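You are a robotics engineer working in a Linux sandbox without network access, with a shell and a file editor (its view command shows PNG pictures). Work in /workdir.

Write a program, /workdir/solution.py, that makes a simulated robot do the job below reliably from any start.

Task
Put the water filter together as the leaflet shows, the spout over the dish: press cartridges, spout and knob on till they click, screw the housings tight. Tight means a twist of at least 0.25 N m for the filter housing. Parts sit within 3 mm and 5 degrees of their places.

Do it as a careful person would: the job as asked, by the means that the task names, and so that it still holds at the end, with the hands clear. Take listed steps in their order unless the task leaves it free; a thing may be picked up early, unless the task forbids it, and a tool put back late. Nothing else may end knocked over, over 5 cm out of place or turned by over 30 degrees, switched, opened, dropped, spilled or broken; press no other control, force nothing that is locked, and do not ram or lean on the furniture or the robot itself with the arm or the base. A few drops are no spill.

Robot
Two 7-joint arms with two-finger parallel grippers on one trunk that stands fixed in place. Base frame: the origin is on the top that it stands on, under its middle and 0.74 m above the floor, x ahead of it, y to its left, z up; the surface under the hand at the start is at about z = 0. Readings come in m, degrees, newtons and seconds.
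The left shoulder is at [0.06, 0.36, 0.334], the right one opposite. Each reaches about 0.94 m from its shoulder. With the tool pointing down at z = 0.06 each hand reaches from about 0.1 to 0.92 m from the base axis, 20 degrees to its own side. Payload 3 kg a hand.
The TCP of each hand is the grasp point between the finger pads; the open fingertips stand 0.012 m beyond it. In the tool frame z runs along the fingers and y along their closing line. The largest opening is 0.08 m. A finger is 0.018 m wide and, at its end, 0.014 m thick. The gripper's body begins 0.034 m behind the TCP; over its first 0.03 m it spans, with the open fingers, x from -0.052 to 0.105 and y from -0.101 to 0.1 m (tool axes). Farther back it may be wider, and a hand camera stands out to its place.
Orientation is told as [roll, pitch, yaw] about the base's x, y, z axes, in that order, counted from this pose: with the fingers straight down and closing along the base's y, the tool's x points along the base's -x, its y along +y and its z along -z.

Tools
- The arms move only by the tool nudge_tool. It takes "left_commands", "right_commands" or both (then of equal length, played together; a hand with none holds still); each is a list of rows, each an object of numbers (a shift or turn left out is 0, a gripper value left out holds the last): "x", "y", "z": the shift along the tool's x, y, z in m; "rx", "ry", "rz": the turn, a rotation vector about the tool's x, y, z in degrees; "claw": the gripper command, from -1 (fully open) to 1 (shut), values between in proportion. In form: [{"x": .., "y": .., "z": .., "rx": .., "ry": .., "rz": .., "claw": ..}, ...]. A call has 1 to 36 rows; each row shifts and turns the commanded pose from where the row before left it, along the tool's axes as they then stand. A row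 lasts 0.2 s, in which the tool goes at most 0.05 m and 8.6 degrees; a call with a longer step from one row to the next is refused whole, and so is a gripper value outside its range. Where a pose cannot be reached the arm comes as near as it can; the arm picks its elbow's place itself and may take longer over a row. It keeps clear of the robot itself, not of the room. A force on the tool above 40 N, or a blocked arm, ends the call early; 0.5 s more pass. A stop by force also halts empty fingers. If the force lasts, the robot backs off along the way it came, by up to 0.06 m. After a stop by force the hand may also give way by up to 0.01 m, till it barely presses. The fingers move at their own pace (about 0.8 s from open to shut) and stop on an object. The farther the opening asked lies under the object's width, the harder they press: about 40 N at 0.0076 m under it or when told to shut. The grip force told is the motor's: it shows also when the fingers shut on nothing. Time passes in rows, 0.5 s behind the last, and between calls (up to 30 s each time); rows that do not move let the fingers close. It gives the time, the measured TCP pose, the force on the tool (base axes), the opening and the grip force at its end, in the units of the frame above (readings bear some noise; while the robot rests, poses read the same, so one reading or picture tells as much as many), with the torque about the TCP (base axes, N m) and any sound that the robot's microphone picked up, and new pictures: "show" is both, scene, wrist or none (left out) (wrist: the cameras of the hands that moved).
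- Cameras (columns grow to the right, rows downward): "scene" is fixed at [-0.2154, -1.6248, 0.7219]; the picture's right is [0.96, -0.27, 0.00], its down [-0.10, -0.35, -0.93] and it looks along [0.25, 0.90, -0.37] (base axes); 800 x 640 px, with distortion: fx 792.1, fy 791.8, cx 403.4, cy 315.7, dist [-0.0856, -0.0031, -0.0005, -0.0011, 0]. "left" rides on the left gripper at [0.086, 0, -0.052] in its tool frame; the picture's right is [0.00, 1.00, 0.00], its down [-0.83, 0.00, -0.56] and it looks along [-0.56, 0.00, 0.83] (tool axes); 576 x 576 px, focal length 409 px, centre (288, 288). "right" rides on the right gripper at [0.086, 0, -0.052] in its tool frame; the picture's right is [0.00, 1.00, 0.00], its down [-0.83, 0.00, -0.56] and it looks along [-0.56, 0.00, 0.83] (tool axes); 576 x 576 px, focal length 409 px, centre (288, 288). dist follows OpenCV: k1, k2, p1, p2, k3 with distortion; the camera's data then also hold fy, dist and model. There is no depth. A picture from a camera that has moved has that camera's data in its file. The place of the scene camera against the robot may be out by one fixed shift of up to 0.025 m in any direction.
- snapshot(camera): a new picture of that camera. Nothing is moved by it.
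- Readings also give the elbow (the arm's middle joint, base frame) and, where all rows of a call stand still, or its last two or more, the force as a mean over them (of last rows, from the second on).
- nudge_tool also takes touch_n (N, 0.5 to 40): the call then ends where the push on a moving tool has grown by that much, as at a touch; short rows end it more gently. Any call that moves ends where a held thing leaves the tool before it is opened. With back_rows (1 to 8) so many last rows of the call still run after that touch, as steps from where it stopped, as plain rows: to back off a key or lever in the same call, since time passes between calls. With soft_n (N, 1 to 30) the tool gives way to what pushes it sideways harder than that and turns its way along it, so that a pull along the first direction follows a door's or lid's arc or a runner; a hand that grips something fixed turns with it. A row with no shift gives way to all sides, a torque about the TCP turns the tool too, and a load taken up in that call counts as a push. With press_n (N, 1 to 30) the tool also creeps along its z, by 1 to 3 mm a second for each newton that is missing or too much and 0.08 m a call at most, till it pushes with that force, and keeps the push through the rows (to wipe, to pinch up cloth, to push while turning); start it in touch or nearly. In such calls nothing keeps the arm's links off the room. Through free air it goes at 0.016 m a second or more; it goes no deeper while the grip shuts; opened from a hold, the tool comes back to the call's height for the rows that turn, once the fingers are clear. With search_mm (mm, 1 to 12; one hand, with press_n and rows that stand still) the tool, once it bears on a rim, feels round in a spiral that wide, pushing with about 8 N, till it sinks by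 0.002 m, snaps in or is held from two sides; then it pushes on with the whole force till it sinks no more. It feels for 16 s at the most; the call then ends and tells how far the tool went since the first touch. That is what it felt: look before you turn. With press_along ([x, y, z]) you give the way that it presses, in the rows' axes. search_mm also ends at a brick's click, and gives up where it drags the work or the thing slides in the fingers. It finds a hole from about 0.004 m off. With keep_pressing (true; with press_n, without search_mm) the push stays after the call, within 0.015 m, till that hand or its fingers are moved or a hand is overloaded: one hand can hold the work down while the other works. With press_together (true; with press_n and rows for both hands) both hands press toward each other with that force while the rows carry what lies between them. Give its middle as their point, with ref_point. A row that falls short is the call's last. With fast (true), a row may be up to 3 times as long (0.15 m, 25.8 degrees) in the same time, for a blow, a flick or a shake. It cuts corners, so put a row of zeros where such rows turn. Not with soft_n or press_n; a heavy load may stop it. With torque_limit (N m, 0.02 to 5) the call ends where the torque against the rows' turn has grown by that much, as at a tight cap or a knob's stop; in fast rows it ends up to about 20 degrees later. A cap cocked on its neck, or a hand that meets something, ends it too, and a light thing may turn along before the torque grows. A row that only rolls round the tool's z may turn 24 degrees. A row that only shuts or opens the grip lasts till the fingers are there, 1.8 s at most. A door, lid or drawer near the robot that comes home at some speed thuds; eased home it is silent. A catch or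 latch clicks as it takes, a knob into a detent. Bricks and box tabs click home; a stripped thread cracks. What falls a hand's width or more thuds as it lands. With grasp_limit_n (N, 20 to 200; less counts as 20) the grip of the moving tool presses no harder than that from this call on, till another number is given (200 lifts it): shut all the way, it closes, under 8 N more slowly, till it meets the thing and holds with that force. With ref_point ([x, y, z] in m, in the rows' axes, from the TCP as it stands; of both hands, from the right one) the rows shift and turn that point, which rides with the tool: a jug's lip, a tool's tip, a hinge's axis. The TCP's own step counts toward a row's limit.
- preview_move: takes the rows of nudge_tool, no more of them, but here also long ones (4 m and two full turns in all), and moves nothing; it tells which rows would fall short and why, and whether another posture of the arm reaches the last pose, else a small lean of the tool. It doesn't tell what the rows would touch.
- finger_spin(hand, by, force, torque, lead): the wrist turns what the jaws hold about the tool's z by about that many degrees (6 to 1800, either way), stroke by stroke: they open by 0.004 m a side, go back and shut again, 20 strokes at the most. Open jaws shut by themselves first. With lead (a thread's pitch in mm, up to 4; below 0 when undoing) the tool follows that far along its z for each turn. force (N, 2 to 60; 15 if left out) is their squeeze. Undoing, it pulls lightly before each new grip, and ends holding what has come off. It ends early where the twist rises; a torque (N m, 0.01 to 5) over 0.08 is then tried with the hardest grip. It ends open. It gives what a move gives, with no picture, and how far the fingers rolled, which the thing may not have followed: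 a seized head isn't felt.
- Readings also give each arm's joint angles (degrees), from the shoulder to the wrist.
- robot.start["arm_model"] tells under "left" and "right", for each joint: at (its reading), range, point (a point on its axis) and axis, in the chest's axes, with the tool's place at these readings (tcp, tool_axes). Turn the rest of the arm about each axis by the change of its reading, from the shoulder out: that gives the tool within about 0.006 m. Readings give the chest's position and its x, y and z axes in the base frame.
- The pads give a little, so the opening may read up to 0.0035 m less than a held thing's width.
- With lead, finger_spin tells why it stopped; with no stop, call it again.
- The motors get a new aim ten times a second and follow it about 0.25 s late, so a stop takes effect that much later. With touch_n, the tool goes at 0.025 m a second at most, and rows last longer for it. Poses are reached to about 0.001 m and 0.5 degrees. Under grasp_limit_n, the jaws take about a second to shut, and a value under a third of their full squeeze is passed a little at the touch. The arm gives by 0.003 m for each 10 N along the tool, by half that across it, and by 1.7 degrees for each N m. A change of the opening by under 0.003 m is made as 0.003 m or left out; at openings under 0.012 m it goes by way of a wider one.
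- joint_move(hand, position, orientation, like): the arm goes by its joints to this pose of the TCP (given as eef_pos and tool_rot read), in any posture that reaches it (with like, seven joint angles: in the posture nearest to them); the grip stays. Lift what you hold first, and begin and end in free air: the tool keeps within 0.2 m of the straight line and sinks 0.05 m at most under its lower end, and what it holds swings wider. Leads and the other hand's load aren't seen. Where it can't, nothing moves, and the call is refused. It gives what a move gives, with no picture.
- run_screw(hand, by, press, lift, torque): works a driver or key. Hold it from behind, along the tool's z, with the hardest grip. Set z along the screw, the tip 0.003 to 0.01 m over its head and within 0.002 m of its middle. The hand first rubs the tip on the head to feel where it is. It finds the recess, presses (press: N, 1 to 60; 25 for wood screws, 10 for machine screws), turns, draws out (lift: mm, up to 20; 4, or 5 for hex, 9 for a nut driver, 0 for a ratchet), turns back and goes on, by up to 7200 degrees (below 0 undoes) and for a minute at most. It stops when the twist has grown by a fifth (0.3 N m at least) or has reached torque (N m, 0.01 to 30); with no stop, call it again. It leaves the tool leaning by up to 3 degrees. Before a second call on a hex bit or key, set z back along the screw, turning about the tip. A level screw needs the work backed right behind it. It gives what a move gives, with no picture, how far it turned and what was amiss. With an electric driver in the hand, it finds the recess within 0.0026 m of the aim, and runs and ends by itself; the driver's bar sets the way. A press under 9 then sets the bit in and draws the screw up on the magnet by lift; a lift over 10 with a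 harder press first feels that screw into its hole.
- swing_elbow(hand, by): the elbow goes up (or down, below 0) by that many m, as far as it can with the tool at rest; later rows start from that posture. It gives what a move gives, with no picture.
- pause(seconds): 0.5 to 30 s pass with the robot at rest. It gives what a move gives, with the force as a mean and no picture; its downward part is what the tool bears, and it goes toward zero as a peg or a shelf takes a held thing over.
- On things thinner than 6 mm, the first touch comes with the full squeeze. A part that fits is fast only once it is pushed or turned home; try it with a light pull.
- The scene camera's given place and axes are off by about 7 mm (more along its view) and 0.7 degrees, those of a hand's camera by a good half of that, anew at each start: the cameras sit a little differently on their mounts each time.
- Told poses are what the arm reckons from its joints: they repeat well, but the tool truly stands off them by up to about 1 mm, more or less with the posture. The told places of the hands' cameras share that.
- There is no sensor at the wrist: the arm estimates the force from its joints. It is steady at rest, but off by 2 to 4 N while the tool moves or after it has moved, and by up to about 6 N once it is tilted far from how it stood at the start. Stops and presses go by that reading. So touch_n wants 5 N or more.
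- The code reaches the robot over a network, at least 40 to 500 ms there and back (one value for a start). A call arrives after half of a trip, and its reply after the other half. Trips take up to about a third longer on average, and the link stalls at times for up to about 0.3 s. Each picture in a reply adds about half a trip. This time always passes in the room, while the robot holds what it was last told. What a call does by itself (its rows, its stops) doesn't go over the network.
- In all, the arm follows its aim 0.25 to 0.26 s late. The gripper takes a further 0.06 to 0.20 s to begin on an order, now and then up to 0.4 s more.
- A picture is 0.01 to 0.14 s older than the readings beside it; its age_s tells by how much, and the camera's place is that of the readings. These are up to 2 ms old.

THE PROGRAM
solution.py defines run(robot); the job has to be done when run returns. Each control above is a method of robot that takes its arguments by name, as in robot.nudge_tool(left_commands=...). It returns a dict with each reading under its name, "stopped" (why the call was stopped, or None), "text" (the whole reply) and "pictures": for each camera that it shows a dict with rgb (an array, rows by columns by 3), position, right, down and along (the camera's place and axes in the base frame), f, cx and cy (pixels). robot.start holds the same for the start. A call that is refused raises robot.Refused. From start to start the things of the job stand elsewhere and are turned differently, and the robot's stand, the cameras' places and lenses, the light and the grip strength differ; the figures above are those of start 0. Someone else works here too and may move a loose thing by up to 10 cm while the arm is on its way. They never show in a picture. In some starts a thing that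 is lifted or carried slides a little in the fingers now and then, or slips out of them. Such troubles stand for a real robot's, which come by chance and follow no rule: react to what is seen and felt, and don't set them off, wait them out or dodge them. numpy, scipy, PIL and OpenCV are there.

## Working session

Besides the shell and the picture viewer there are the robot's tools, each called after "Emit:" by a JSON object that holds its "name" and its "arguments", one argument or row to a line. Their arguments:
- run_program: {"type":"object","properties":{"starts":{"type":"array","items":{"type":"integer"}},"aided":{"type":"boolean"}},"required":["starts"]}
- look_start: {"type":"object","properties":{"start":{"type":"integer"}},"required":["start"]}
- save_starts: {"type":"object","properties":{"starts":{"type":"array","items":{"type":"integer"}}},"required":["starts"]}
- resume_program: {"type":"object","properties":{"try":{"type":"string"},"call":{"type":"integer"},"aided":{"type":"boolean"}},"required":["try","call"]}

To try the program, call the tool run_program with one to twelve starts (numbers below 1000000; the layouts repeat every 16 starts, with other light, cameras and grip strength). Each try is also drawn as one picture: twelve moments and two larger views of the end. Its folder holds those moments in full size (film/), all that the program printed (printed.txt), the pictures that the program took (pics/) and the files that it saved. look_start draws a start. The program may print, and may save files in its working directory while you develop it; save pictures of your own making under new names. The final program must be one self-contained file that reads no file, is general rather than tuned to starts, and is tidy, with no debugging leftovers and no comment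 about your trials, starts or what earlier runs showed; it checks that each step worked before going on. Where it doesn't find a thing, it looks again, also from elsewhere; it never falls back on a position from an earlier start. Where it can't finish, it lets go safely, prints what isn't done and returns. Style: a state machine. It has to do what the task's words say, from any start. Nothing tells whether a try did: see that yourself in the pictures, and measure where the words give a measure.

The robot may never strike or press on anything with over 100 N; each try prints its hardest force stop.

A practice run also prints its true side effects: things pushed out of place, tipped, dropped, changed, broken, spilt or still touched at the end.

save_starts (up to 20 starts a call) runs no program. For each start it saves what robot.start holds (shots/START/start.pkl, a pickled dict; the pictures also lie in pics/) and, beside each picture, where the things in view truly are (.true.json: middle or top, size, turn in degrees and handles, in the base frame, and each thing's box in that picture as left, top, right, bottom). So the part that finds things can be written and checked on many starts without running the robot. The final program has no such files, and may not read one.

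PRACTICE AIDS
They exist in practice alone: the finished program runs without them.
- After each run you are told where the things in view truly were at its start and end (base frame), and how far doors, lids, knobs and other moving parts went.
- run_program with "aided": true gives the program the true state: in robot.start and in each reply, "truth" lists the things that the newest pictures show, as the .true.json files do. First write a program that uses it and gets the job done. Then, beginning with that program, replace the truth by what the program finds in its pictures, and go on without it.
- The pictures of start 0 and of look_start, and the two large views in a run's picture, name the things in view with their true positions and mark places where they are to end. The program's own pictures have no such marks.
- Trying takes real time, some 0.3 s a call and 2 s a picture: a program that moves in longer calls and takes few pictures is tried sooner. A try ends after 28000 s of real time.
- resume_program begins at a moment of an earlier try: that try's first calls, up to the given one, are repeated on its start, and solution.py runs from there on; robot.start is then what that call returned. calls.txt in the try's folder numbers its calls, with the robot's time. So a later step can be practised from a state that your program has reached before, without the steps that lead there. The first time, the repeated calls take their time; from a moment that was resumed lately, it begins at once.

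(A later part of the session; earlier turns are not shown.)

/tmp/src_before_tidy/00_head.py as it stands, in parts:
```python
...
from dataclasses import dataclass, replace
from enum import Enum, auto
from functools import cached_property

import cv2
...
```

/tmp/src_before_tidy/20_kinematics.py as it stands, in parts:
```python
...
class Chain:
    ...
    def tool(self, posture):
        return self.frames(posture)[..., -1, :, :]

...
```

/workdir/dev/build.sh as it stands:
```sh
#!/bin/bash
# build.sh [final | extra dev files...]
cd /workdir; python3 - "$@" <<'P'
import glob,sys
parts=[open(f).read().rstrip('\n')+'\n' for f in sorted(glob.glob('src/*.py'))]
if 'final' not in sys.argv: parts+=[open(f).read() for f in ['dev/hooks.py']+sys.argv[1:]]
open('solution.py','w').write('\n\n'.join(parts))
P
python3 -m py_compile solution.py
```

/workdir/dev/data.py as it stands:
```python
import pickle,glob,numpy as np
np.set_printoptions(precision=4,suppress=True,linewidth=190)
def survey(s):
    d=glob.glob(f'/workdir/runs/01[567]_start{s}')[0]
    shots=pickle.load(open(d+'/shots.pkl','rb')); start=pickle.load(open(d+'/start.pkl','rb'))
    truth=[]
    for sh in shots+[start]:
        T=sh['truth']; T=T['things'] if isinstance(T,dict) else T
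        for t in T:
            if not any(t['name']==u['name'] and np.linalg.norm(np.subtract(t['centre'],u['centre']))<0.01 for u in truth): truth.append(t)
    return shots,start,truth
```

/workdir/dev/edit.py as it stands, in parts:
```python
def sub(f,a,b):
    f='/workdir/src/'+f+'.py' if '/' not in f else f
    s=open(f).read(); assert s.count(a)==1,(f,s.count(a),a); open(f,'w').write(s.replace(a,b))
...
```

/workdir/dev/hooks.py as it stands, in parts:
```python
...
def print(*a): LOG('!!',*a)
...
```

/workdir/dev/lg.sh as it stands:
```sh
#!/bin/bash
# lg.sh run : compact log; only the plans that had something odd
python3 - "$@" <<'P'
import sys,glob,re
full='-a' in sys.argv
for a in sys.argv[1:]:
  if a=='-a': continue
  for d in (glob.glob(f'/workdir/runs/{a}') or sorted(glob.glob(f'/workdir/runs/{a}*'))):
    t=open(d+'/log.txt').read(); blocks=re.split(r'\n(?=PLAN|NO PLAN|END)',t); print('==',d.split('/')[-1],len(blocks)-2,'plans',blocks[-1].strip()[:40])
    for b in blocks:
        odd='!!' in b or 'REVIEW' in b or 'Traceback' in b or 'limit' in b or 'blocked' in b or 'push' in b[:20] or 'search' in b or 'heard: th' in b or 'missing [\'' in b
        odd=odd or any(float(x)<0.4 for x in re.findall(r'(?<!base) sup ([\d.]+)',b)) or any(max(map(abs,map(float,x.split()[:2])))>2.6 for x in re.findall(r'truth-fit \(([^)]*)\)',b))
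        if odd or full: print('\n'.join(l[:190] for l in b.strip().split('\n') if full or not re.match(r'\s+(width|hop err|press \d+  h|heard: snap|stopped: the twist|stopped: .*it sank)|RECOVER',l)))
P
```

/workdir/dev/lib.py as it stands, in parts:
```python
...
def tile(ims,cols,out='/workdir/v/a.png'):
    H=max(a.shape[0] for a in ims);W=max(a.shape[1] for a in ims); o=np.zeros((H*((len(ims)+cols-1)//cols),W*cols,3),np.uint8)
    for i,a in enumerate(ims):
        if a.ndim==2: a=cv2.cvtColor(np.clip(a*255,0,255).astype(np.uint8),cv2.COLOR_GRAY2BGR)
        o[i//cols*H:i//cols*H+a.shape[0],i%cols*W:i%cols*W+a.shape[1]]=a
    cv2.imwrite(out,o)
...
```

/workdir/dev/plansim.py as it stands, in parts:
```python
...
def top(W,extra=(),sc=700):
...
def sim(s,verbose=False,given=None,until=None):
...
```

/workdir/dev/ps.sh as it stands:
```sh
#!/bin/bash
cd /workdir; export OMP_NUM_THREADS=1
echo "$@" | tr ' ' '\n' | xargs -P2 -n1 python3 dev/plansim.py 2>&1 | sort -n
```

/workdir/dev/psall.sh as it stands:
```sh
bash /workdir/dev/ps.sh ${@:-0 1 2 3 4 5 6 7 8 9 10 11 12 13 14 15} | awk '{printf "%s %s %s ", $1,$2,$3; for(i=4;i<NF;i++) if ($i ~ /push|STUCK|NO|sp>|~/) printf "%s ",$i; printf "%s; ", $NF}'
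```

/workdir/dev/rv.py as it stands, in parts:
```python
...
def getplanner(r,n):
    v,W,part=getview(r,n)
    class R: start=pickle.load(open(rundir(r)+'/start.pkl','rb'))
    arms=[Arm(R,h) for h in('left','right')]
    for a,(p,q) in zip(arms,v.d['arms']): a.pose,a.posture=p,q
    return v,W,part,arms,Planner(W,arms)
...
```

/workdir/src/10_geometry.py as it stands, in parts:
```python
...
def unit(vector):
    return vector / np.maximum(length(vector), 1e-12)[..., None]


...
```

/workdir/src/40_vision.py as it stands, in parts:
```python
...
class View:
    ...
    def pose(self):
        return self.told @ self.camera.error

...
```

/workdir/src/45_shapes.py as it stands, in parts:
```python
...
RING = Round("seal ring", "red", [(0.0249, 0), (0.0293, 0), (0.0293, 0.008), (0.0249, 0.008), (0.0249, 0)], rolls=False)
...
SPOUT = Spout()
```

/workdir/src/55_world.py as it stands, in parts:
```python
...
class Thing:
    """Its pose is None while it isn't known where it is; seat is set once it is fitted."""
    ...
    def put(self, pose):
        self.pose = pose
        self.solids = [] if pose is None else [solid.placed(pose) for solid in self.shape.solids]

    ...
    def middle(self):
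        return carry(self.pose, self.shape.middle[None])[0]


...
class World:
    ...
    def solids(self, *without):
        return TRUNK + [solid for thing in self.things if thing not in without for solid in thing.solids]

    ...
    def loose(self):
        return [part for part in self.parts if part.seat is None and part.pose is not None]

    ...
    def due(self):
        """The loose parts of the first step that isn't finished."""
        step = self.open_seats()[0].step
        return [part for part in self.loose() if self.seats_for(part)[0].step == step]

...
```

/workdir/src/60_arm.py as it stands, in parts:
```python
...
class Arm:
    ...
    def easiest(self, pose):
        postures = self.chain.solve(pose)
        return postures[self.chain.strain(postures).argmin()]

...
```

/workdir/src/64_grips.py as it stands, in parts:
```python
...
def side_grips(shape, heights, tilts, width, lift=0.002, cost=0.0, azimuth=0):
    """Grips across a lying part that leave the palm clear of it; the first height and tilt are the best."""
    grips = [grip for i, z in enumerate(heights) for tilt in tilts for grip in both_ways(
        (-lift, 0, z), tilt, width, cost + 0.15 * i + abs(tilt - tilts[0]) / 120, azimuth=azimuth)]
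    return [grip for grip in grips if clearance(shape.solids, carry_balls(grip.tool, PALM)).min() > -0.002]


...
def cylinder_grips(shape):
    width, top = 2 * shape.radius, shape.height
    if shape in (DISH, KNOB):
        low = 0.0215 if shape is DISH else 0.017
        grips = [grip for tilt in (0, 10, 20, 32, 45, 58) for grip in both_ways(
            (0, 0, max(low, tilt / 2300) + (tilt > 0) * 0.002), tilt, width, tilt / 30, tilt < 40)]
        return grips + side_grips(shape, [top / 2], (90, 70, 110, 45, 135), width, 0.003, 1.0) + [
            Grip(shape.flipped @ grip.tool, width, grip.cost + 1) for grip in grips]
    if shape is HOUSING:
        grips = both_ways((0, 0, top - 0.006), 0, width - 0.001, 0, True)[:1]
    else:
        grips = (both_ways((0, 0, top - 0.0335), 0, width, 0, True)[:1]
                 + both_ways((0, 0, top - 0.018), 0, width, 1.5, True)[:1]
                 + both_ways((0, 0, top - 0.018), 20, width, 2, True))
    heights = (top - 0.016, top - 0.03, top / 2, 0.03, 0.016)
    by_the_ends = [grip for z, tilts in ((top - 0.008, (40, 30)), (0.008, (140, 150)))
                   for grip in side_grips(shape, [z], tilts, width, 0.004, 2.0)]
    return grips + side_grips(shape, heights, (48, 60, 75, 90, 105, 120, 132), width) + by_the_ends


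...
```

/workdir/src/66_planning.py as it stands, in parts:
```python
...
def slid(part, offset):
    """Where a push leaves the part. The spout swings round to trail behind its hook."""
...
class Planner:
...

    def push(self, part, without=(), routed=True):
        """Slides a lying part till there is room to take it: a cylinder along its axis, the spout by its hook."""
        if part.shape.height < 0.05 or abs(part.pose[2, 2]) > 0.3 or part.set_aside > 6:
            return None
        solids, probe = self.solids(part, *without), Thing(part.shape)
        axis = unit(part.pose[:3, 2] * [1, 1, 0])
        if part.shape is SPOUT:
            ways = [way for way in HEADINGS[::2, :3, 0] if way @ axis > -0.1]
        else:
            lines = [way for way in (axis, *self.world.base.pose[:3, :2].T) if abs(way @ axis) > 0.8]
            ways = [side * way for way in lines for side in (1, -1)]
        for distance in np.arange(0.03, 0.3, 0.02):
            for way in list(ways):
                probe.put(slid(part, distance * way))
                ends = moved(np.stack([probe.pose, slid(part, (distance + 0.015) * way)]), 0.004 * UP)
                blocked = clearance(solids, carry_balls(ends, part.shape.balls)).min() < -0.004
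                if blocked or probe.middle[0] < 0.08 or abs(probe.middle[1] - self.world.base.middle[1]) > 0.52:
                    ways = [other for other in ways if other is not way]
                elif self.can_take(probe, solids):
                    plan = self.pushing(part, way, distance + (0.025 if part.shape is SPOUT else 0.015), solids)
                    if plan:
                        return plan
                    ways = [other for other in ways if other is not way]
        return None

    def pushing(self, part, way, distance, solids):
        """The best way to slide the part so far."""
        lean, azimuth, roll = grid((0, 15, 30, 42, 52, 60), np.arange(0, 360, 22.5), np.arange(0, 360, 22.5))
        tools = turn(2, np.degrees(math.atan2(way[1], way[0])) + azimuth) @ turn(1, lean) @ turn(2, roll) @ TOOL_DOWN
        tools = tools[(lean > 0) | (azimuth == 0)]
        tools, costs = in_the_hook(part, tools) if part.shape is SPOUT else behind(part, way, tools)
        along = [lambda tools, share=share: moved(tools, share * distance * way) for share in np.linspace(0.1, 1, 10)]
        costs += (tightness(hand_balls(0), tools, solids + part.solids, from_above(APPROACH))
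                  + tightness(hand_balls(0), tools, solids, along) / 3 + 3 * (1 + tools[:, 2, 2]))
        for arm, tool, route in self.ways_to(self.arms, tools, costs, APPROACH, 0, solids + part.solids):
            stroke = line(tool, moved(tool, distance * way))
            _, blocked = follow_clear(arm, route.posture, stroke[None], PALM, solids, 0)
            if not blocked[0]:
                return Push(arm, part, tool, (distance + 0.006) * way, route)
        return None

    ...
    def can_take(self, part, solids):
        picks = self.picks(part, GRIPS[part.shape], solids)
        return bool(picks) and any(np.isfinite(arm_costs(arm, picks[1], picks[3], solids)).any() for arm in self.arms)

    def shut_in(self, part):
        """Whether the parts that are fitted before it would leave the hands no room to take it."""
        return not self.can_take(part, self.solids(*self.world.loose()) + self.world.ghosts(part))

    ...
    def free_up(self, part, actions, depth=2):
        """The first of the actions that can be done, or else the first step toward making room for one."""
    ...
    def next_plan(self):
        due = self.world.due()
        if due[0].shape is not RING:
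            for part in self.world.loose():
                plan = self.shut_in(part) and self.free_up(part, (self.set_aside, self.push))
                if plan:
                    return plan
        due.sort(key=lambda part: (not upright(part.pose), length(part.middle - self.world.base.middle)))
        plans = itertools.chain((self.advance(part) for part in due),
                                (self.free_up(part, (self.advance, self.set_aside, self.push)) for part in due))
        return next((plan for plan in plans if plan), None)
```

```bash
cd /workdir; cat > /tmp/t1.py <<'E'
import sys; sys.path.insert(0,'/workdir/dev')
from rv import *
from plansim import top
ims=[]
for n in (30,61):
    v,W,part,arms,P=getplanner('033_start69',n)
    ims.append(top(W,sc=700))
    for t in W.loose(): print(n,t.shape.name,t.middle.round(3),t.pose[:3,2].round(2))
tile(ims,2)
E
python3 /tmp/t1.py; bash dev/lg.sh 033_start69 | cut -c1-170 | grep -v seatfit | head -70
```

```text
30 housing [0.599 0.479 0.028] [-0.64  0.77  0.  ]
30 housing [0.214 0.435 0.028] [-0.86 -0.51 -0.  ]
30 housing [0.489 0.371 0.028] [-1.  -0.1 -0. ]
30 knob [0.523 0.043 0.013] [-0. -0.  1.]
30 white cartridge [0.28  0.314 0.017] [-0.25 -0.97 -0.  ]
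30 black cartridge [0.375 0.545 0.017] [-0.18 -0.98  0.  ]
30 green cartridge [0.19  0.316 0.017] [-0.57 -0.82 -0.  ]
30 dish [ 0.136 -0.074  0.01 ] [ 0. -0.  1.]
30 spout [ 0.233 -0.094  0.008] [-0.72 -0.69 -0.06]
61 housing [0.599 0.479 0.028] [-0.65  0.76  0.  ]
61 housing [0.214 0.435 0.028] [-0.86 -0.51 -0.  ]
61 housing [0.489 0.37  0.028] [-1.   -0.09 -0.  ]
61 knob [0.523 0.043 0.013] [-0.  0.  1.]
61 green cartridge [0.168 0.273 0.017] [-0.92 -0.4   0.  ]
61 dish [ 0.136 -0.074  0.01 ] [0. 0. 1.]
61 spout [ 0.233 -0.095  0.008] [-0.72 -0.69 -0.06]
== 033_start69 12 plans END clock 724 real 919
PLAN 237s push right green cartridge at [0.19  0.316 0.017] [ 0.    -0.111 -0.   ] [-0.46  0.19 -0.87]
   v30 appro d(0.2 -1.3 0.0) turn 0 sup 0.87 truth-fit (0.1 0.7 -0.1)
   feel off (0.3 -0.1 0.3)
LOOK_AGAIN
   orient green -0.97
NO PLAN
!! Setback: there is no way to the green cartridge
   (v46 in choose)
SURVEY
   orient housi 0.60
SURVEYED ['white', 'black', 'green'] missing [] base (409.8 130.1 -0.0) ['(-2.7 -1.2 5.3)', '(1.3 -0.7 -4.5)']
NO PLAN
!! Setback: there is no way to the green cartridge
   (v61 in choose)
SURVEY
   orient housi 0.57
   orient housi 0.67
SURVEYED ['white', 'black', 'green'] missing [] base (409.8 130.1 -0.0) ['(-2.7 -1.2 5.3)', '(1.3 -0.7 -4.5)']
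NO PLAN
!! Setback: there is no way to the green cartridge
   (v76 in choose)
SURVEY
   orient housi 0.58
   orient housi 0.67
SURVEYED ['white', 'black', 'green'] missing [] base (409.8 130.1 -0.0) ['(-2.7 -1.2 5.3)', '(1.3 -0.7 -4.5)']
NO PLAN
!! Setback: there is no way to the green cartridge
   (v91 in choose)
LEAVE
!! Not done: a green cartridge isn't fitted.
!! Not done: a housing isn't fitted.
!! Not done: a housing isn't fitted.
!! Not done: a housing isn't fitted.
!! Not done: a dish isn't fitted.
!! Not done: a spout isn't fitted.
!! Not done: a knob isn't fitted.
```

View /workdir/v/a.png

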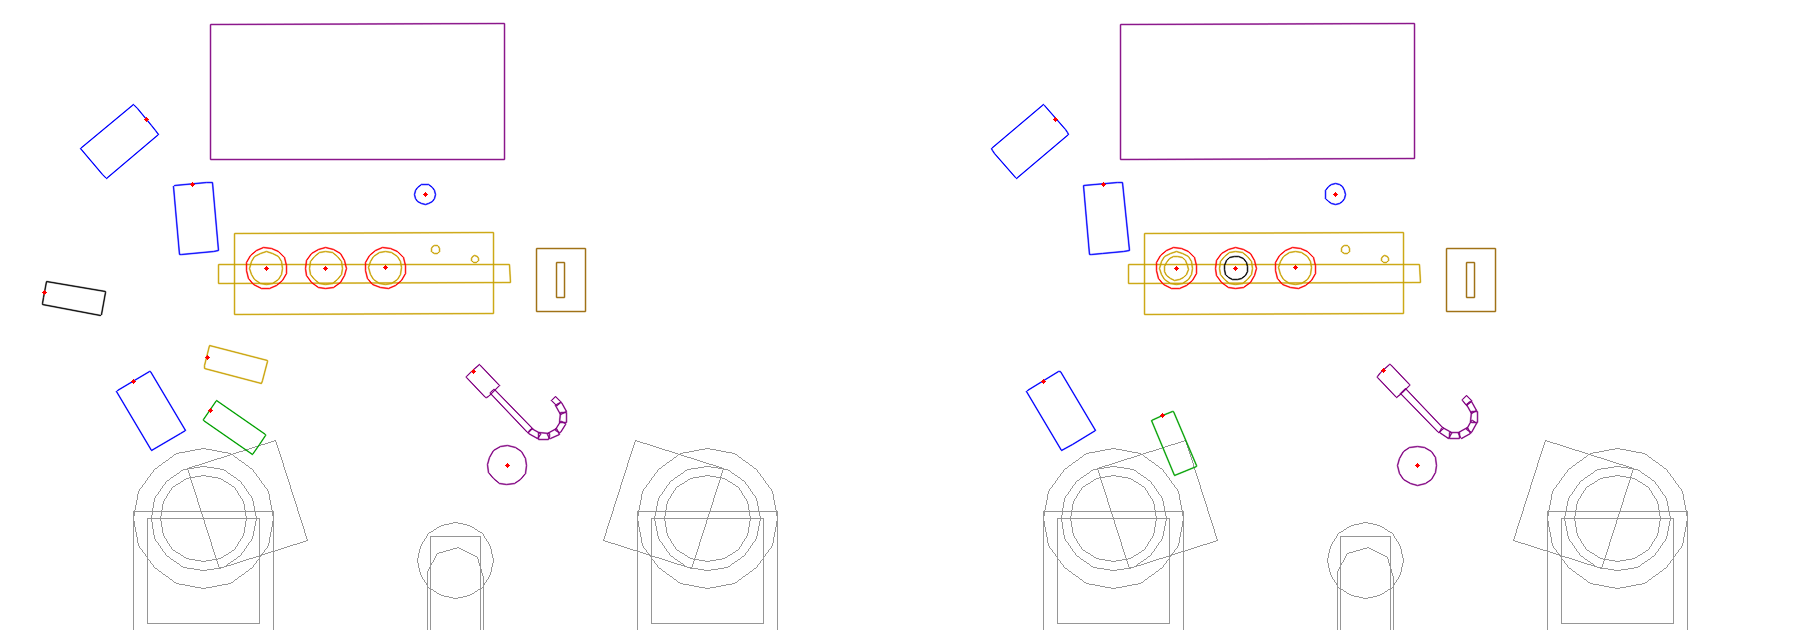

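```bash
cd /workdir; cat dev/lib.py | head -30; cat > /tmp/t2.py <<'E'
import sys; sys.path.insert(0,'/workdir/dev')
from rv import *
v,W,part,arms,P=getplanner('033_start69',30)
for a in arms:
    a.pose=a.park; a.posture=a.easiest(a.park)
g=[t for t in W.loose() if 'green' in t.shape.name][0]
others=[t for t in W.loose() if t is not g]
sol=P.solids(g,*others); axis=unit(g.pose[:3,2]*[1,1,0]); probe=Thing(g.shape)
for side in (1,-1):
    for d in np.arange(0.03,0.3,0.02):
        probe.put(slid(g,d*side*axis))
        ok=P.can_take(probe,sol)
        if ok:
            pl=P.pushing(g,side*axis,d+0.015,sol); print(side,round(d,2),probe.middle.round(3),'take',ok,'push',pl and (pl.arm.hand,pl.tool[:3,2].round(2))); break
    else: print(side,'never')
E
python3 /tmp/t2.py
```

```text
import sys,glob,os
sys.path.insert(0,'/workdir/dev')
from data import *
for f in sorted(glob.glob('/workdir/src/*.py')): exec(compile(open(f).read(),f,'exec'))
def tool_of(st,h): return make_pose(st[h+'_eef_pos'],Rotation.from_euler('xyz',st[h+'_tool_rot'],degrees=True).as_matrix())@TOOL_DOWN
def views_of(shots,cams=None):
    cams=cams or {'left':Camera(),'right':Camera()}; out=[]
    for sh in shots:
        h,p=next(iter(sh['pictures'].items())); v=View(p,cams[h],tool_of(sh['state'],h),sh['state'][h+'_width']); v.hand=h; out.append(v)
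    return out,cams
def crop(v,c,half,scale,pts=(),cols=((0,0,255),(0,255,255),(0,255,0),(255,0,255))):
    u=v.project(np.array([c],float))[0]; M=np.array([[-scale,0,(u[0]+half)*scale],[0,-scale,(u[1]+half)*scale]])
    im=cv2.warpAffine(v.rgb[...,::-1].copy(),M,(int(2*half*scale),)*2,flags=cv2.INTER_CUBIC)
    for P,col in zip(pts,cols):
        if len(P):
            for q in v.project(P)@M[:,:2].T+M[:,2]:
                if np.abs(q).max()<1e4: cv2.circle(im,tuple(np.round(q*16).astype(int)),10,col,-1,cv2.LINE_AA,4)
    return im
def tile(ims,cols,out='/workdir/v/a.png'):
    H=max(a.shape[0] for a in ims);W=max(a.shape[1] for a in ims); o=np.zeros((H*((len(ims)+cols-1)//cols),W*cols,3),np.uint8)
    for i,a in enumerate(ims):
        if a.ndim==2: a=cv2.cvtColor(np.clip(a*255,0,255).astype(np.uint8),cv2.COLOR_GRAY2BGR)
        o[i//cols*H:i//cols*H+a.shape[0],i%cols*W:i%cols*W+a.shape[1]]=a
    cv2.imwrite(out,o)
def calibrated(s):
    import pickle
    cal=pickle.load(open('/workdir/dev/cal.pkl','rb'))
    shots,start,truth=survey(s); views,cams=views_of(shots)
    for h in cams: cams[h].error=cal[s][1][h]; cams[h].calibrated=True
    return views,cal[s][0],truth,start,shots
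1 0.13 [0.116 0.209 0.017] take True push ('left', array([-0.77,  0.17, -0.62]))
-1 0.03 [0.207 0.34  0.017] take True push ('right', array([-0.27,  0.42, -0.87]))
```

```bash
cd /workdir; cat > /tmp/e.py <<'E'
import sys; sys.path.insert(0,'/workdir/dev')
from edit import sub
f='66_planning.py'
sub(f,'''    def push(self, part, without=(), routed=True):
''','''    def push(self, part, without=(), routed=True, most_skew=15):
''')
sub(f,'''            lines = [way for way in (axis, *self.world.base.pose[:3, :2].T) if abs(way @ axis) > 0.8]
            ways = [side * way for way in lines for side in (1, -1)]
''','''            lines = (axis, *self.world.base.pose[:3, :2].T)
            ways = [side * way for way in lines for side in (1, -1) if abs(way @ axis) > np.cos(np.radians(most_skew))]
''')
sub(f,'''    def pushing(self, part, way, distance, solids):''','''    def shove(self, part, without=(), routed=True):
        """A push that is well off the cylinder's axis, and may turn it."""
        return None if part.shape is SPOUT else self.push(part, without, routed, 37)

    def pushing(self, part, way, distance, solids):''')
sub(f,'''        due = self.world.due()
        if due[0].shape is not RING:
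            for part in self.world.loose():
                plan = self.shut_in(part) and self.free_up(part, (self.set_aside, self.push))
''','''        due, clearing = self.world.due(), (self.set_aside, self.push, self.shove)
        if due[0].shape is not RING:
            for part in self.world.loose():
                plan = self.shut_in(part) and self.free_up(part, clearing)
''')
sub(f,'''(self.free_up(part, (self.advance, self.set_aside, self.push)) for part in due))''','''(self.free_up(part, (self.advance, *clearing)) for part in due))''')
f='64_grips.py'
sub(f,'''    by_the_ends = [grip for z, tilts in ((top - 0.008, (40, 30)), (0.008, (140, 150)))
                   for grip in side_grips(shape, [z], tilts, width, 0.004, 2.0)]
''','''    by_the_ends = [grip for inset, cost in ((0.008, 2), (0.002, 3))
                   for z, tilts in ((top - inset, (40, 30)), (inset, (140, 150)))
                   for grip in side_grips(shape, [z], tilts, width, 0.004, cost)]
''')
E
cat dev/edit.py; python3 /tmp/e.py; bash dev/build.sh; time bash dev/psall.sh 2>&1 | cut -c1-330
```

```text
def sub(f,a,b):
    f='/workdir/src/'+f+'.py' if '/' not in f else f
    s=open(f).read(); assert s.count(a)==1,(f,s.count(a),a); open(f,'w').write(s.replace(a,b))
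def between(f,a,b,new):
    f='/workdir/src/'+f+'.py' if '/' not in f else f
    s=open(f).read(); i=s.index(a); j=s.index(b,i) if b else len(s); open(f,'w').write(s[:i]+new+s[j:])
0 40s/4 24 Rsp>aside Lkn^!; 1 30s/4 21 Lsp~| Rkn!; 2 35s/5 23 Lbl>push191 Lgr>push211 Rkn!; 3 36s/5 23 Lsp>aside Lkn!; 4 41s/4 24 Lsp>push61 Lsp>aside Lkn!; 5 27s/4 22 Rgr^>push111 Rkn!; 6 35s/5 22 Rsp>aside Lkn!; 7 37s/5 23 Lkn!; 8 64s/33 23 Lwh>push271 Rkn!; 9 34s/5 23 Rsp>aside Rkn!; 10 50s/15 25 Rwh^>push51 Lkn!; 11 92s/33 2Traceback (most recent call last):
  File "/tmp/e.py", line 4, in <module>
    sub(f,'''    def push(self, part, without=(), routed=True):
    ~~~^^^^^^^^^^^^^^^^^^^^^^^^^^^^^^^^^^^^^^^^^^^^^^^^^^^^^^^^
    ''','''    def push(self, part, without=(), routed=True, most_skew=15):
    ^^^^^^^^^^^^^^^^^^^^^^^^^^^^^^^^^^^^^^^^^^^^^^^^^^^^^^^^^^^^^^^^^^^^^^^
    ''')
    ^^^^
  File "/workdir/dev/edit.py", line 3, in sub
    s=open(f).read(); assert s.count(a)==1,(f,s.count(a),a); open(f,'w').write(s.replace(a,b))
      ~~~~^^^
FileNotFoundError: [Errno 2] No such file or directory: '/workdir/src/66_planning.py.py'

real	5m33.947s
user	10m39.565s
sys	0m3.101s
```

```bash
cd /workdir; sed -i "s/66_planning.py/66_planning/; s/64_grips.py/64_grips/" /tmp/e.py; python3 /tmp/e.py && bash dev/build.sh; cat dev/psall.sh; time bash dev/psall.sh 2>&1 | fold -w 200
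```

```text
bash /workdir/dev/ps.sh ${@:-0 1 2 3 4 5 6 7 8 9 10 11 12 13 14 15} | awk '{printf "%s %s %s ", $1,$2,$3; for(i=4;i<NF;i++) if ($i ~ /push|STUCK|NO|sp>|~/) printf "%s ",$i; printf "%s; ", $NF}'
0 41s/4 24 Rsp>aside Lkn^!; 1 31s/4 21 Lsp~| Rkn!; 2 39s/7 23 Lbl>push191 Lgr>push211 Rkn!; 3 38s/5 23 Lsp>aside Lkn!; 4 42s/5 24 Lsp>push61 Lsp>aside Lkn!; 5 39s/12 23 Rgr^>push151 Rkn!; 6 37s/5 22 R
sp>aside Lkn!; 7 39s/5 23 Lkn!; 8 65s/33 23 Lwh>push271 Rkn!; 9 32s/5 22 Rsp>aside Rkn!; 10 50s/14 25 Rwh^>push51 Lkn!; 11 98s/36 23 Lwh>push131 Lkn^!; 12 30s/3 21 Rsp>aside Lkn!; 13 45s/8 24 Lsp>asid
e Lkn!; 14 33s/5 21 Lkn!; 15 26s/2 22 Rsp>aside Rkn!; 
real	5m49.106s
user	11m14.322s
sys	0m3.131s
```

```bash
cd /workdir; cat > /tmp/t3.py <<'E'
import sys; sys.path.insert(0,'/workdir/dev')
from rv import *
import plansim
for r,n in (('033_start69',30),('033_start69',61),('032_start53',30)):
    v,W,part,arms,P=getplanner(r,n)
    for a in arms:
        a.pose=a.park; a.posture=a.easiest(a.park)
    g=[t for t in W.loose() if 'green' in t.shape.name][0]
    old=P.next_plan
    def np_():
        p=old()
        if isinstance(p,Push): print('  push',p.part.shape.name,p.offset.round(3),p.part.pose[:3,2].round(2),p.tool[:3,2].round(2))
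        return p
    P.next_plan=np_
    print(r,n,plansim.sim(21,True,(W,arms,P),until=g))
E
python3 /tmp/t3.py 2>&1 | cut -c1-200
```

```text
Rwh>aside grip [-0.002  0.     0.069] tilt 60 cost 0.1 open 0.056 to [ 0.59 -0.17  0.02] route 1.7 1.7 top 0.24 q [  20.   29.  -15. -125.   62.  137.   44.]
  push green cartridge [-0.086 -0.124 -0.   ] [-0.57 -0.82 -0.  ] [-0.27  0.42 -0.87]
Rgr| grip [-0.002  0.     0.069] tilt 75 cost 0.5 open 0.056 to [0.21 0.07 0.  ] route 1.4 0.9 top 0.24 q [ 31.  63.  32. -81.   8.  71.  34.]
Rgr! grip [0.    0.    0.052] tilt 0 cost 0.0 open 0.056 to [0.42 0.1  0.03] route 1.0 0.6 top 0.16 q [  14.   29.   39. -119.  -27.  139.  -20.]
033_start69 30 ['Rwh>aside', 'Rgr^>push151', 'Rgr|', 'Rgr!']
Lho>aside grip [-0.002  0.     0.016] tilt 132 cost 1.6 open 0.078 to [0.41 0.55 0.03] route 0.4 0.1 top 0.09 q [  18.   30.   12. -120.   -6.  107.    4.]
Lgr>aside grip [-0.004  0.     0.002] tilt 140 cost 3.3 open 0.056 to [0.27 0.66 0.02] route 1.4 0.5 top 0.16 q [  25.   32.   17. -124.   13.  109.   19.]
Lgr| grip [-0.002  0.     0.069] tilt 60 cost 0.4 open 0.056 to [0.23 0.65 0.  ] route 2.8 0.3 top 0.10 q [  63.   30.  -21. -123.   31.   91.    6.]
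Lgr! grip [0.    0.    0.052] tilt 0 cost 0.0 open 0.056 to [0.42 0.1  0.03] route 1.6 1.2 top 0.24 q [  34.   13.  -66. -148.   24.  151.    6.]
033_start69 61 ['Lho>aside', 'Lgr>aside', 'Lgr|', 'Lgr!']
Rwh>aside grip [-0.002  0.     0.069] tilt 60 cost 0.1 open 0.056 to [ 0.59 -0.17  0.02] route 1.7 1.7 top 0.24 q [  20.   29.  -15. -125.   62.  137.   44.]
  push green cartridge [-0.086 -0.124 -0.   ] [-0.57 -0.82 -0.  ] [-0.27  0.42 -0.87]
Rgr| grip [-0.002  0.     0.069] tilt 75 cost 0.5 open 0.056 to [0.21 0.07 0.  ] route 1.4 0.9 top 0.24 q [ 31.  62.  32. -81.   8.  71.  34.]
Rgr! grip [0.    0.    0.052] tilt 0 cost 0.0 open 0.056 to [0.42 0.1  0.03] route 1.0 0.5 top 0.16 q [  15.   28.   38. -119.  -27.  139.  -20.]
032_start53 30 ['Rwh>aside', 'Rgr^>push151', 'Rgr|', 'Rgr!']
```

```bash
cd /workdir; cat src/00_head.py; cat > /tmp/e.py <<'E'
import sys; sys.path.insert(0,'/workdir/dev')
from edit import sub
f='66_planning'
sub(f,'''    def push(self, part, without=(), routed=True, most_skew=15):
''','''    def push(self, part, without=(), routed=True, farthest=0.3, most_skew=15):
''')
sub(f,'''        for distance in np.arange(0.03, 0.3, 0.02):
''','''        for distance in np.arange(0.03, farthest, 0.02):
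''')
sub(f,'''    def shove(self, part, without=(), routed=True):
        """A push that is well off the cylinder's axis, and may turn it."""
        return None if part.shape is SPOUT else self.push(part, without, routed, 37)

''','')
sub(f,'''        due, clearing = self.world.due(), (self.set_aside, self.push, self.shove)
''','''        """Parts that would get shut in come first. Long and skew pushes, which may turn a part, are last resorts."""
        clearing = (self.set_aside, partial(self.push, farthest=0.08), self.push, partial(self.push, most_skew=37))
        due = self.world.due()
''')
sub('00_head','''from enum import Enum, auto
''','''from enum import Enum, auto
from functools import partial
''')
E
python3 /tmp/e.py && bash dev/build.sh && python3 /tmp/t3.py 2>&1 | cut -c1-200
```

```text
"""Puts a three-stage water filter together with two arms."""
import itertools
import math
from dataclasses import dataclass, replace
from enum import Enum, auto
from functools import cached_property

import cv2
import numpy as np
from scipy.ndimage import map_coordinates
from scipy.spatial import ConvexHull
from scipy.spatial.transform import Rotation
Lho>aside grip [-0.002  0.     0.016] tilt 132 cost 1.6 open 0.078 to [0.28 0.66 0.03] route 0.4 0.2 top 0.09 q [  24.   25.   20. -132.   13.  118.   20.]
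  push green cartridge [0.029 0.042 0.   ] [-0.57 -0.82 -0.  ] [-0.27  0.42 -0.87]
Rwh| grip [-0.002  0.     0.069] tilt 60 cost 0.4 open 0.056 to [0.21 0.07 0.  ] route 0.9 1.0 top 0.33 q [ 64.  50.   4. -83.   4.  73.   7.]
Rwh! grip [0.    0.    0.052] tilt 0 cost 0.0 open 0.056 to [0.42 0.27 0.03] route 0.9 0.5 top 0.16 q [ 58.  44.   3. -83.  -3. 127. -43.]
Lbl| grip [-0.002  0.     0.069] tilt 48 cost 0.0 open 0.056 to [0.37 0.53 0.  ] route 1.6 0.4 top 0.10 q [  27.   25.    7. -123.  -11.  100.  176.]
Lbl! grip [0.    0.    0.052] tilt 0 cost 0.0 open 0.056 to [0.42 0.19 0.03] route 1.2 0.9 top 0.24 q [  26.   -3.  -53. -157.   -6.  155.   38.]
Lgr>aside grip [-0.004  0.     0.008] tilt 140 cost 2.3 open 0.056 to [0.38 0.54 0.02] route 1.5 0.3 top 0.08 q [  56.   35.  -22. -119.    3.  103.  -15.]
Lgr>aside grip [-0.002  0.     0.055] tilt 105 cost 0.9 open 0.056 to [0.5  0.66 0.02] route 0.5 0.3 top 0.08 q [  59.   26.  -24. -127.   12.  136.  -19.]
Lgr| grip [-0.002  0.     0.069] tilt 75 cost 0.5 open 0.056 to [0.41 0.55 0.  ] route 0.5 0.7 top 0.16 q [ 38.  56. -19. -84.  18.  61.  -4.]
Lgr! grip [0.    0.    0.052] tilt 0 cost 0.0 open 0.056 to [0.42 0.1  0.03] route 0.7 1.2 top 0.24 q [  34.   13.  -66. -148.   24.  151.   -9.]
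033_start69 30 ['Lho>aside', 'Rgr^>push51', 'Rwh|', 'Rwh!', 'Lbl|', 'Lbl!', 'Lgr>aside', 'Lgr>aside', 'Lgr|', 'Lgr!']
Lho>aside grip [-0.002  0.     0.016] tilt 132 cost 1.6 open 0.078 to [0.41 0.55 0.03] route 0.4 0.1 top 0.09 q [  18.   30.   12. -120.   -6.  107.    4.]
Lgr>aside grip [-0.004  0.     0.002] tilt 140 cost 3.3 open 0.056 to [0.27 0.66 0.02] route 1.4 0.5 top 0.16 q [  25.   32.   17. -124.   13.  109.   19.]
Lgr| grip [-0.002  0.     0.069] tilt 60 cost 0.4 open 0.056 to [0.23 0.65 0.  ] route 2.8 0.3 top 0.10 q [  63.   30.  -21. -123.   31.   91.    6.]
Lgr! grip [0.    0.    0.052] tilt 0 cost 0.0 open 0.056 to [0.42 0.1  0.03] route 1.6 1.2 top 0.24 q [  34.   13.  -66. -148.   24.  151.    6.]
033_start69 61 ['Lho>aside', 'Lgr>aside', 'Lgr|', 'Lgr!']
Lho>aside grip [-0.002  0.     0.016] tilt 132 cost 1.6 open 0.078 to [0.28 0.66 0.03] route 0.4 0.2 top 0.09 q [  24.   25.   20. -132.   13.  118.   20.]
  push green cartridge [0.029 0.042 0.   ] [-0.57 -0.82 -0.  ] [-0.27  0.42 -0.87]
Rwh| grip [-0.002  0.     0.069] tilt 60 cost 0.4 open 0.056 to [0.21 0.07 0.  ] route 0.9 1.0 top 0.33 q [ 64.  50.   3. -83.   5.  73.   7.]
Rwh! grip [0.    0.    0.052] tilt 0 cost 0.0 open 0.056 to [0.42 0.27 0.03] route 0.9 0.5 top 0.16 q [ 58.  44.   3. -83.  -2. 127. -43.]
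Lbl| grip [-0.002  0.     0.069] tilt 48 cost 0.0 open 0.056 to [0.37 0.53 0.  ] route 1.6 0.4 top 0.10 q [  27.   25.    7. -123.  -11.  100.  176.]
Lbl! grip [0.    0.    0.052] tilt 0 cost 0.0 open 0.056 to [0.42 0.19 0.03] route 1.2 0.9 top 0.24 q [  26.   -3.  -53. -157.   -6.  155.   38.]
Lgr>aside grip [-0.004  0.     0.008] tilt 140 cost 2.3 open 0.056 to [0.38 0.54 0.02] route 1.5 0.3 top 0.08 q [  57.   35.  -22. -119.    3.  103.  -15.]
Lgr>aside grip [-0.002  0.     0.055] tilt 105 cost 0.9 open 0.056 to [0.5  0.66 0.02] route 0.5 0.3 top 0.08 q [  59.   26.  -24. -127.   12.  136.  -19.]
Lgr| grip [-0.002  0.     0.069] tilt 75 cost 0.5 open 0.056 to [0.41 0.55 0.  ] route 0.5 0.7 top 0.16 q [ 38.  56. -19. -84.  18.  61.  -4.]
Lgr! grip [0.    0.    0.052] tilt 0 cost 0.0 open 0.056 to [0.42 0.1  0.03] route 0.7 1.2 top 0.24 q [  34.   13.  -66. -148.   24.  151.   -8.]
032_start53 30 ['Lho>aside', 'Rgr^>push51', 'Rwh|', 'Rwh!', 'Lbl|', 'Lbl!', 'Lgr>aside', 'Lgr>aside', 'Lgr|', 'Lgr!']
```

```bash
cd /workdir; python3 - <<'E'
import sys; sys.path.insert(0,'/workdir/dev')
from edit import sub
sub('00_head','''from functools import partial
from functools import cached_property
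''','''from functools import cached_property, partial
''')
E
bash dev/build.sh; time bash dev/psall.sh 2 4 5 8 10 11 2>&1 | fold -w 200
```

```text
2 41s/7 23 Lbl>push51 Lgr>push211 Rkn!; 4 41s/4 24 Lsp>push61 Lsp>aside Lkn!; 5 42s/9 24 Rgr>push51 Rkn!; 8 71s/35 23 Lwh>push271 Rkn!; 10 50s/14 25 Rwh^>push51 Lkn!; 11 115s/42 23 Lwh>push131 Lkn^!; 
real	3m49.470s
user	5m56.454s
sys	0m1.207s
```

Emit:
{"name": "run_program", "arguments": {
  "starts": [69,85,101,117],
  "aided": true
}}

```text
start 69: the program ran to its end; ended at 1388 s after 639 calls; force stops 0; side effects: none; picture: runs/034_start69/film.png
truly, at the start (base frame, m): seal ring middle [0.498, 0.157, 0.004], turned -51.0 degrees; seal ring middle [0.294, 0.161, 0.004], turned -117.0 degrees; drip dish middle [0.137, -0.074, 0.01], turned -70.0 degrees; sediment cartridge middle [0.28, 0.314, 0.017], turned -104.0 degrees; filter housing middle [0.599, 0.479, 0.028], turned -50.0 degrees; carbon cartridge middle [0.375, 0.545, 0.017], turned -100.0 degrees; filter housing middle [0.214, 0.435, 0.028], turned 31.0 degrees; mineral cartridge middle [0.19, 0.315, 0.017], turned -125.0 degrees; filter housing middle [0.489, 0.37, 0.028], turned 6.0 degrees; tap knob middle [0.523, 0.042, 0.013], turned 17.0 degrees; leaflet middle [0.669, 0.14, 0.133], turned -90.0 degrees; spout rest middle [0.4, -0.15, 0.014], turned -90.0 degrees
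truly, at the end (base frame, m): seal ring middle [0.418, 0.186, 0.034], turned -46.0 degrees; seal ring middle [0.418, 0.1, 0.034], turned -115.0 degrees; seal ring middle [0.418, 0.27, 0.034], turned -153.0 degrees; drip dish middle [0.389, 0.028, 0.032], turned -40.0 degrees; filter housing middle [0.418, 0.185, 0.087], turned -107.0 degrees; filter housing middle [0.418, 0.1, 0.087], turned -121.0 degrees; filter housing middle [0.418, 0.27, 0.087], turned -76.0 degrees; spout middle [0.421, 0.028, 0.105], turned -90.0 degrees; tap knob middle [0.43, -0.028, 0.043], turned -102.0 degrees
setbacks 4 open 0

start 85: the program ran to its end; ended at 1373 s after 622 calls; force stops 1, the hardest at 40 N; side effects: none; picture: runs/034_start85/film.png
truly, at the start (base frame, m): seal ring middle [0.498, 0.157, 0.004], turned -51.0 degrees; seal ring middle [0.293, 0.161, 0.004], turned -117.0 degrees; drip dish middle [0.137, -0.073, 0.01], turned -70.0 degrees; sediment cartridge middle [0.28, 0.314, 0.017], turned -104.0 degrees; filter housing middle [0.599, 0.479, 0.028], turned -50.0 degrees; carbon cartridge middle [0.375, 0.545, 0.017], turned -100.0 degrees; filter housing middle [0.214, 0.435, 0.028], turned 31.0 degrees; mineral cartridge middle [0.19, 0.316, 0.017], turned -125.0 degrees; filter housing middle [0.489, 0.37, 0.028], turned 6.0 degrees; spout middle [0.231, -0.092, 0.009], turned -104.0 degrees; tap knob middle [0.523, 0.043, 0.013], turned 17.0 degrees; leaflet middle [0.669, 0.14, 0.133], turned -90.0 degrees; spout rest middle [0.4, -0.15, 0.014], turned -90.0 degrees
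truly, at the end (base frame, m): seal ring middle [0.418, 0.186, 0.034], turned -47.0 degrees; seal ring middle [0.419, 0.101, 0.034], turned -115.0 degrees; seal ring middle [0.418, 0.27, 0.034], turned -152.0 degrees; drip dish middle [0.388, 0.028, 0.032], turned -68.0 degrees; filter housing middle [0.418, 0.185, 0.087], turned -112.0 degrees; filter housing middle [0.418, 0.1, 0.087], turned 79.0 degrees; filter housing middle [0.418, 0.27, 0.087], turned -136.0 degrees; spout middle [0.421, 0.028, 0.105], turned -90.0 degrees; tap knob middle [0.43, -0.028, 0.043], turned -103.0 degrees
setbacks 3 open 0

start 101: the program ran to its end; ended at 1272 s after 579 calls; force stops 0; side effects: none; picture: runs/034_start101/film.png
truly, at the start (base frame, m): seal ring middle [0.498, 0.157, 0.004], turned -51.0 degrees; seal ring middle [0.294, 0.161, 0.004], turned -117.0 degrees; seal ring middle [0.175, 0.141, 0.004], turned -146.0 degrees; drip dish middle [0.137, -0.074, 0.01], turned -70.0 degrees; sediment cartridge middle [0.28, 0.314, 0.017], turned -104.0 degrees; filter housing middle [0.599, 0.479, 0.028], turned -50.0 degrees; carbon cartridge middle [0.375, 0.545, 0.017], turned -100.0 degrees; filter housing middle [0.214, 0.435, 0.028], turned 31.0 degrees; mineral cartridge middle [0.19, 0.315, 0.017], turned -125.0 degrees; filter housing middle [0.489, 0.37, 0.028], turned 6.0 degrees; spout middle [0.231, -0.092, 0.009], turned -104.0 degrees; tap knob middle [0.523, 0.042, 0.013], turned 17.0 degrees; leaflet middle [0.669, 0.14, 0.133], turned -90.0 degrees
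truly, at the end (base frame, m): seal ring middle [0.418, 0.185, 0.034], turned -41.0 degrees; seal ring middle [0.418, 0.099, 0.034], turned -116.0 degrees; seal ring middle [0.419, 0.27, 0.034], turned -153.0 degrees; drip dish middle [0.388, 0.028, 0.032], turned -112.0 degrees; filter housing middle [0.418, 0.185, 0.087], turned -108.0 degrees; filter housing middle [0.418, 0.1, 0.087], turned -170.0 degrees; filter housing middle [0.418, 0.27, 0.087], turned -137.0 degrees; spout middle [0.421, 0.028, 0.105], turned -90.0 degrees; tap knob middle [0.43, -0.028, 0.043], turned -87.0 degrees
setbacks 0 open 0

start 117: the program ran to its end; ended at 1776 s after 714 calls; force stops 0; side effects: none; picture: runs/034_start117/film.png
truly, at the start (base frame, m): seal ring middle [0.498, 0.157, 0.004], turned -51.0 degrees; seal ring middle [0.293, 0.161, 0.004], turned -117.0 degrees; seal ring middle [0.175, 0.141, 0.004], turned -146.0 degrees; drip dish middle [0.137, -0.073, 0.01], turned -70.0 degrees; sediment cartridge middle [0.28, 0.314, 0.017], turned -104.0 degrees; filter housing middle [0.599, 0.479, 0.028], turned -50.0 degrees; carbon cartridge middle [0.375, 0.545, 0.017], turned -100.0 degrees; filter housing middle [0.214, 0.435, 0.028], turned 31.0 degrees; mineral cartridge middle [0.19, 0.316, 0.017], turned -125.0 degrees; filter housing middle [0.489, 0.37, 0.028], turned 6.0 degrees; spout middle [0.231, -0.092, 0.009], turned -104.0 degrees; tap knob middle [0.523, 0.043, 0.013], turned 17.0 degrees; leaflet middle [0.669, 0.14, 0.133], turned -90.0 degrees; spout rest middle [0.4, -0.15, 0.014], turned -90.0 degrees
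truly, at the end (base frame, m): seal ring middle [0.418, 0.186, 0.034], turned -48.0 degrees; seal ring middle [0.417, 0.27, 0.034], turned -108.0 degrees; seal ring middle [0.417, 0.1, 0.034], turned -152.0 degrees; drip dish middle [0.39, 0.029, 0.032], turned -96.0 degrees; filter housing middle [0.418, 0.185, 0.087], turned -100.0 degrees; filter housing middle [0.418, 0.1, 0.087], turned 100.0 degrees; filter housing middle [0.418, 0.27, 0.087], turned -136.0 degrees; spout middle [0.421, 0.028, 0.105], turned -89.0 degrees; tap knob middle [0.43, -0.028, 0.043], turned -104.0 degrees
setbacks 5 open 0
```

```bash
cd /workdir; for s in 69 85 101 117; do bash dev/lg.sh 034_start$s | cut -c1-170 | grep -E "^==|!!|push|green" | head -24; done
```

```text
== 034_start69 27 plans END clock 1388 real 1527
!! Setback: the housing isn't where it was
PLAN 282s push right green cartridge at [0.19  0.316 0.017] [0.029 0.042 0.   ] [-0.27  0.42 -0.87]
!! Setback: the fingers met something
!! Setback: the way on is out of reach
!! Setback: the housing isn't where it was
== 034_start85 26 plans END clock 1373 real 1491
!! Setback: the seal ring isn't on its seat
PLAN 292s push right green cartridge at [0.19  0.316 0.017] [ 0.029  0.042 -0.   ] [-0.27  0.42 -0.87]
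PLAN 523s left green cartridge at [0.215 0.353 0.017] grip z8 tilt 140 -> lie
!! Setback: stopped in row 6 (left hand): the held thing left the tool; the commanded pose is now the measured one
!! Setback: stopped in row 6 (left hand): the held thing left the tool; the commanded pose is now the measured one
== 034_start101 24 plans END clock 1272 real 1384
PLAN 280s push right green cartridge at [0.19  0.316 0.017] [0.029 0.042 0.   ] [-0.27  0.42 -0.87]
   orient green 0.00
== 034_start117 29 plans END clock 1776 real 1922
!! Setback: stopped in row 5 (right hand): the held thing left the tool; the commanded pose is now the measured one
!! Setback: the seal ring isn't in the fingers
PLAN 430s push right green cartridge at [0.19  0.315 0.017] [ 0.029  0.042 -0.   ] [-0.27  0.42 -0.87]
!! hop off 7.0
!! Setback: stopped in row 23 (left hand): the held thing left the tool; the commanded pose is now the measured one
!! Setback: the place isn't free
!! Setback: the housing doesn't screw down
```

```bash
cd /workdir; bash dev/lg.sh 034_start117 | cut -c1-190 | grep -v seatfit | sed -n '/place isn/,$p' | head -70; echo; bash dev/lg.sh 034_start69 | cut -c1-190 | grep -v seatfit | grep -B4 -A6 "fingers met"
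```

```text
!! Setback: the place isn't free
   (v93 in set_down)
   feel off (-0.8 -0.1 -0.1)
   v94 fit housi d(3.9 -0.3 0.8) rot[-1 -3  2] sup 0.49 truth-fit (4.6 0.1 -14.9)
   feel off (0.5 0.6 20.9)
   v95 check d(6.6 2.1 0.0) turn 0 sup 0.87 truth-fit (-0.6 0.2 -0.0)
PLAN 1228s left housing at [0.377 0.472 0.049] grip z92 tilt 0 -> seat
   v96 appro d(-0.4 -0.3 -0.0) turn 0 sup 0.83 truth-fit (-0.2 0.5 -0.0)
   v97 fit housi d(0.1 -0.2 -1.2) rot[0 0 0] sup 0.90 truth-fit (0.5 -0.3 -0.6)
   feel off (-0.2 -0.2 10.0)
   screwed (1100, 0.5) True h 3.7 ['fingers rolled: 950.0']
   screwed (-1400, 1.0) False h 10.8 ['fingers rolled: -920.0']
!! Setback: the housing doesn't screw down
   (v98 in screw)
   feel off (-0.1 -0.2 0.7)
LOOK_AGAIN

LOOK_AGAIN
PLAN 432s left black cartridge at [0.375 0.545 0.017] grip z69 tilt 48 -> up
   v45 appro d(-0.3 0.6 -0.0) turn 0 sup 0.93 truth-fit (0.7 -0.7 -0.1)
   feel off (0.1 -0.9 36.9)
!! Setback: the fingers met something
   (v46 in approach)
   feel off (0.2 -0.3 -0.6)
LOOK_AGAIN
PLAN 487s left black cartridge at [0.374 0.544 0.017] grip z69 tilt 60 -> up
   v50 appro d(0.2 1.1 -0.0) turn 0 sup 0.77 truth-fit (0.4 -0.6 -0.1)
   v51 fit black d(-1.0 -0.1 -0.6) rot[0 0 0] sup 0.30 truth-fit (0.5 -0.7 -1.6)
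```

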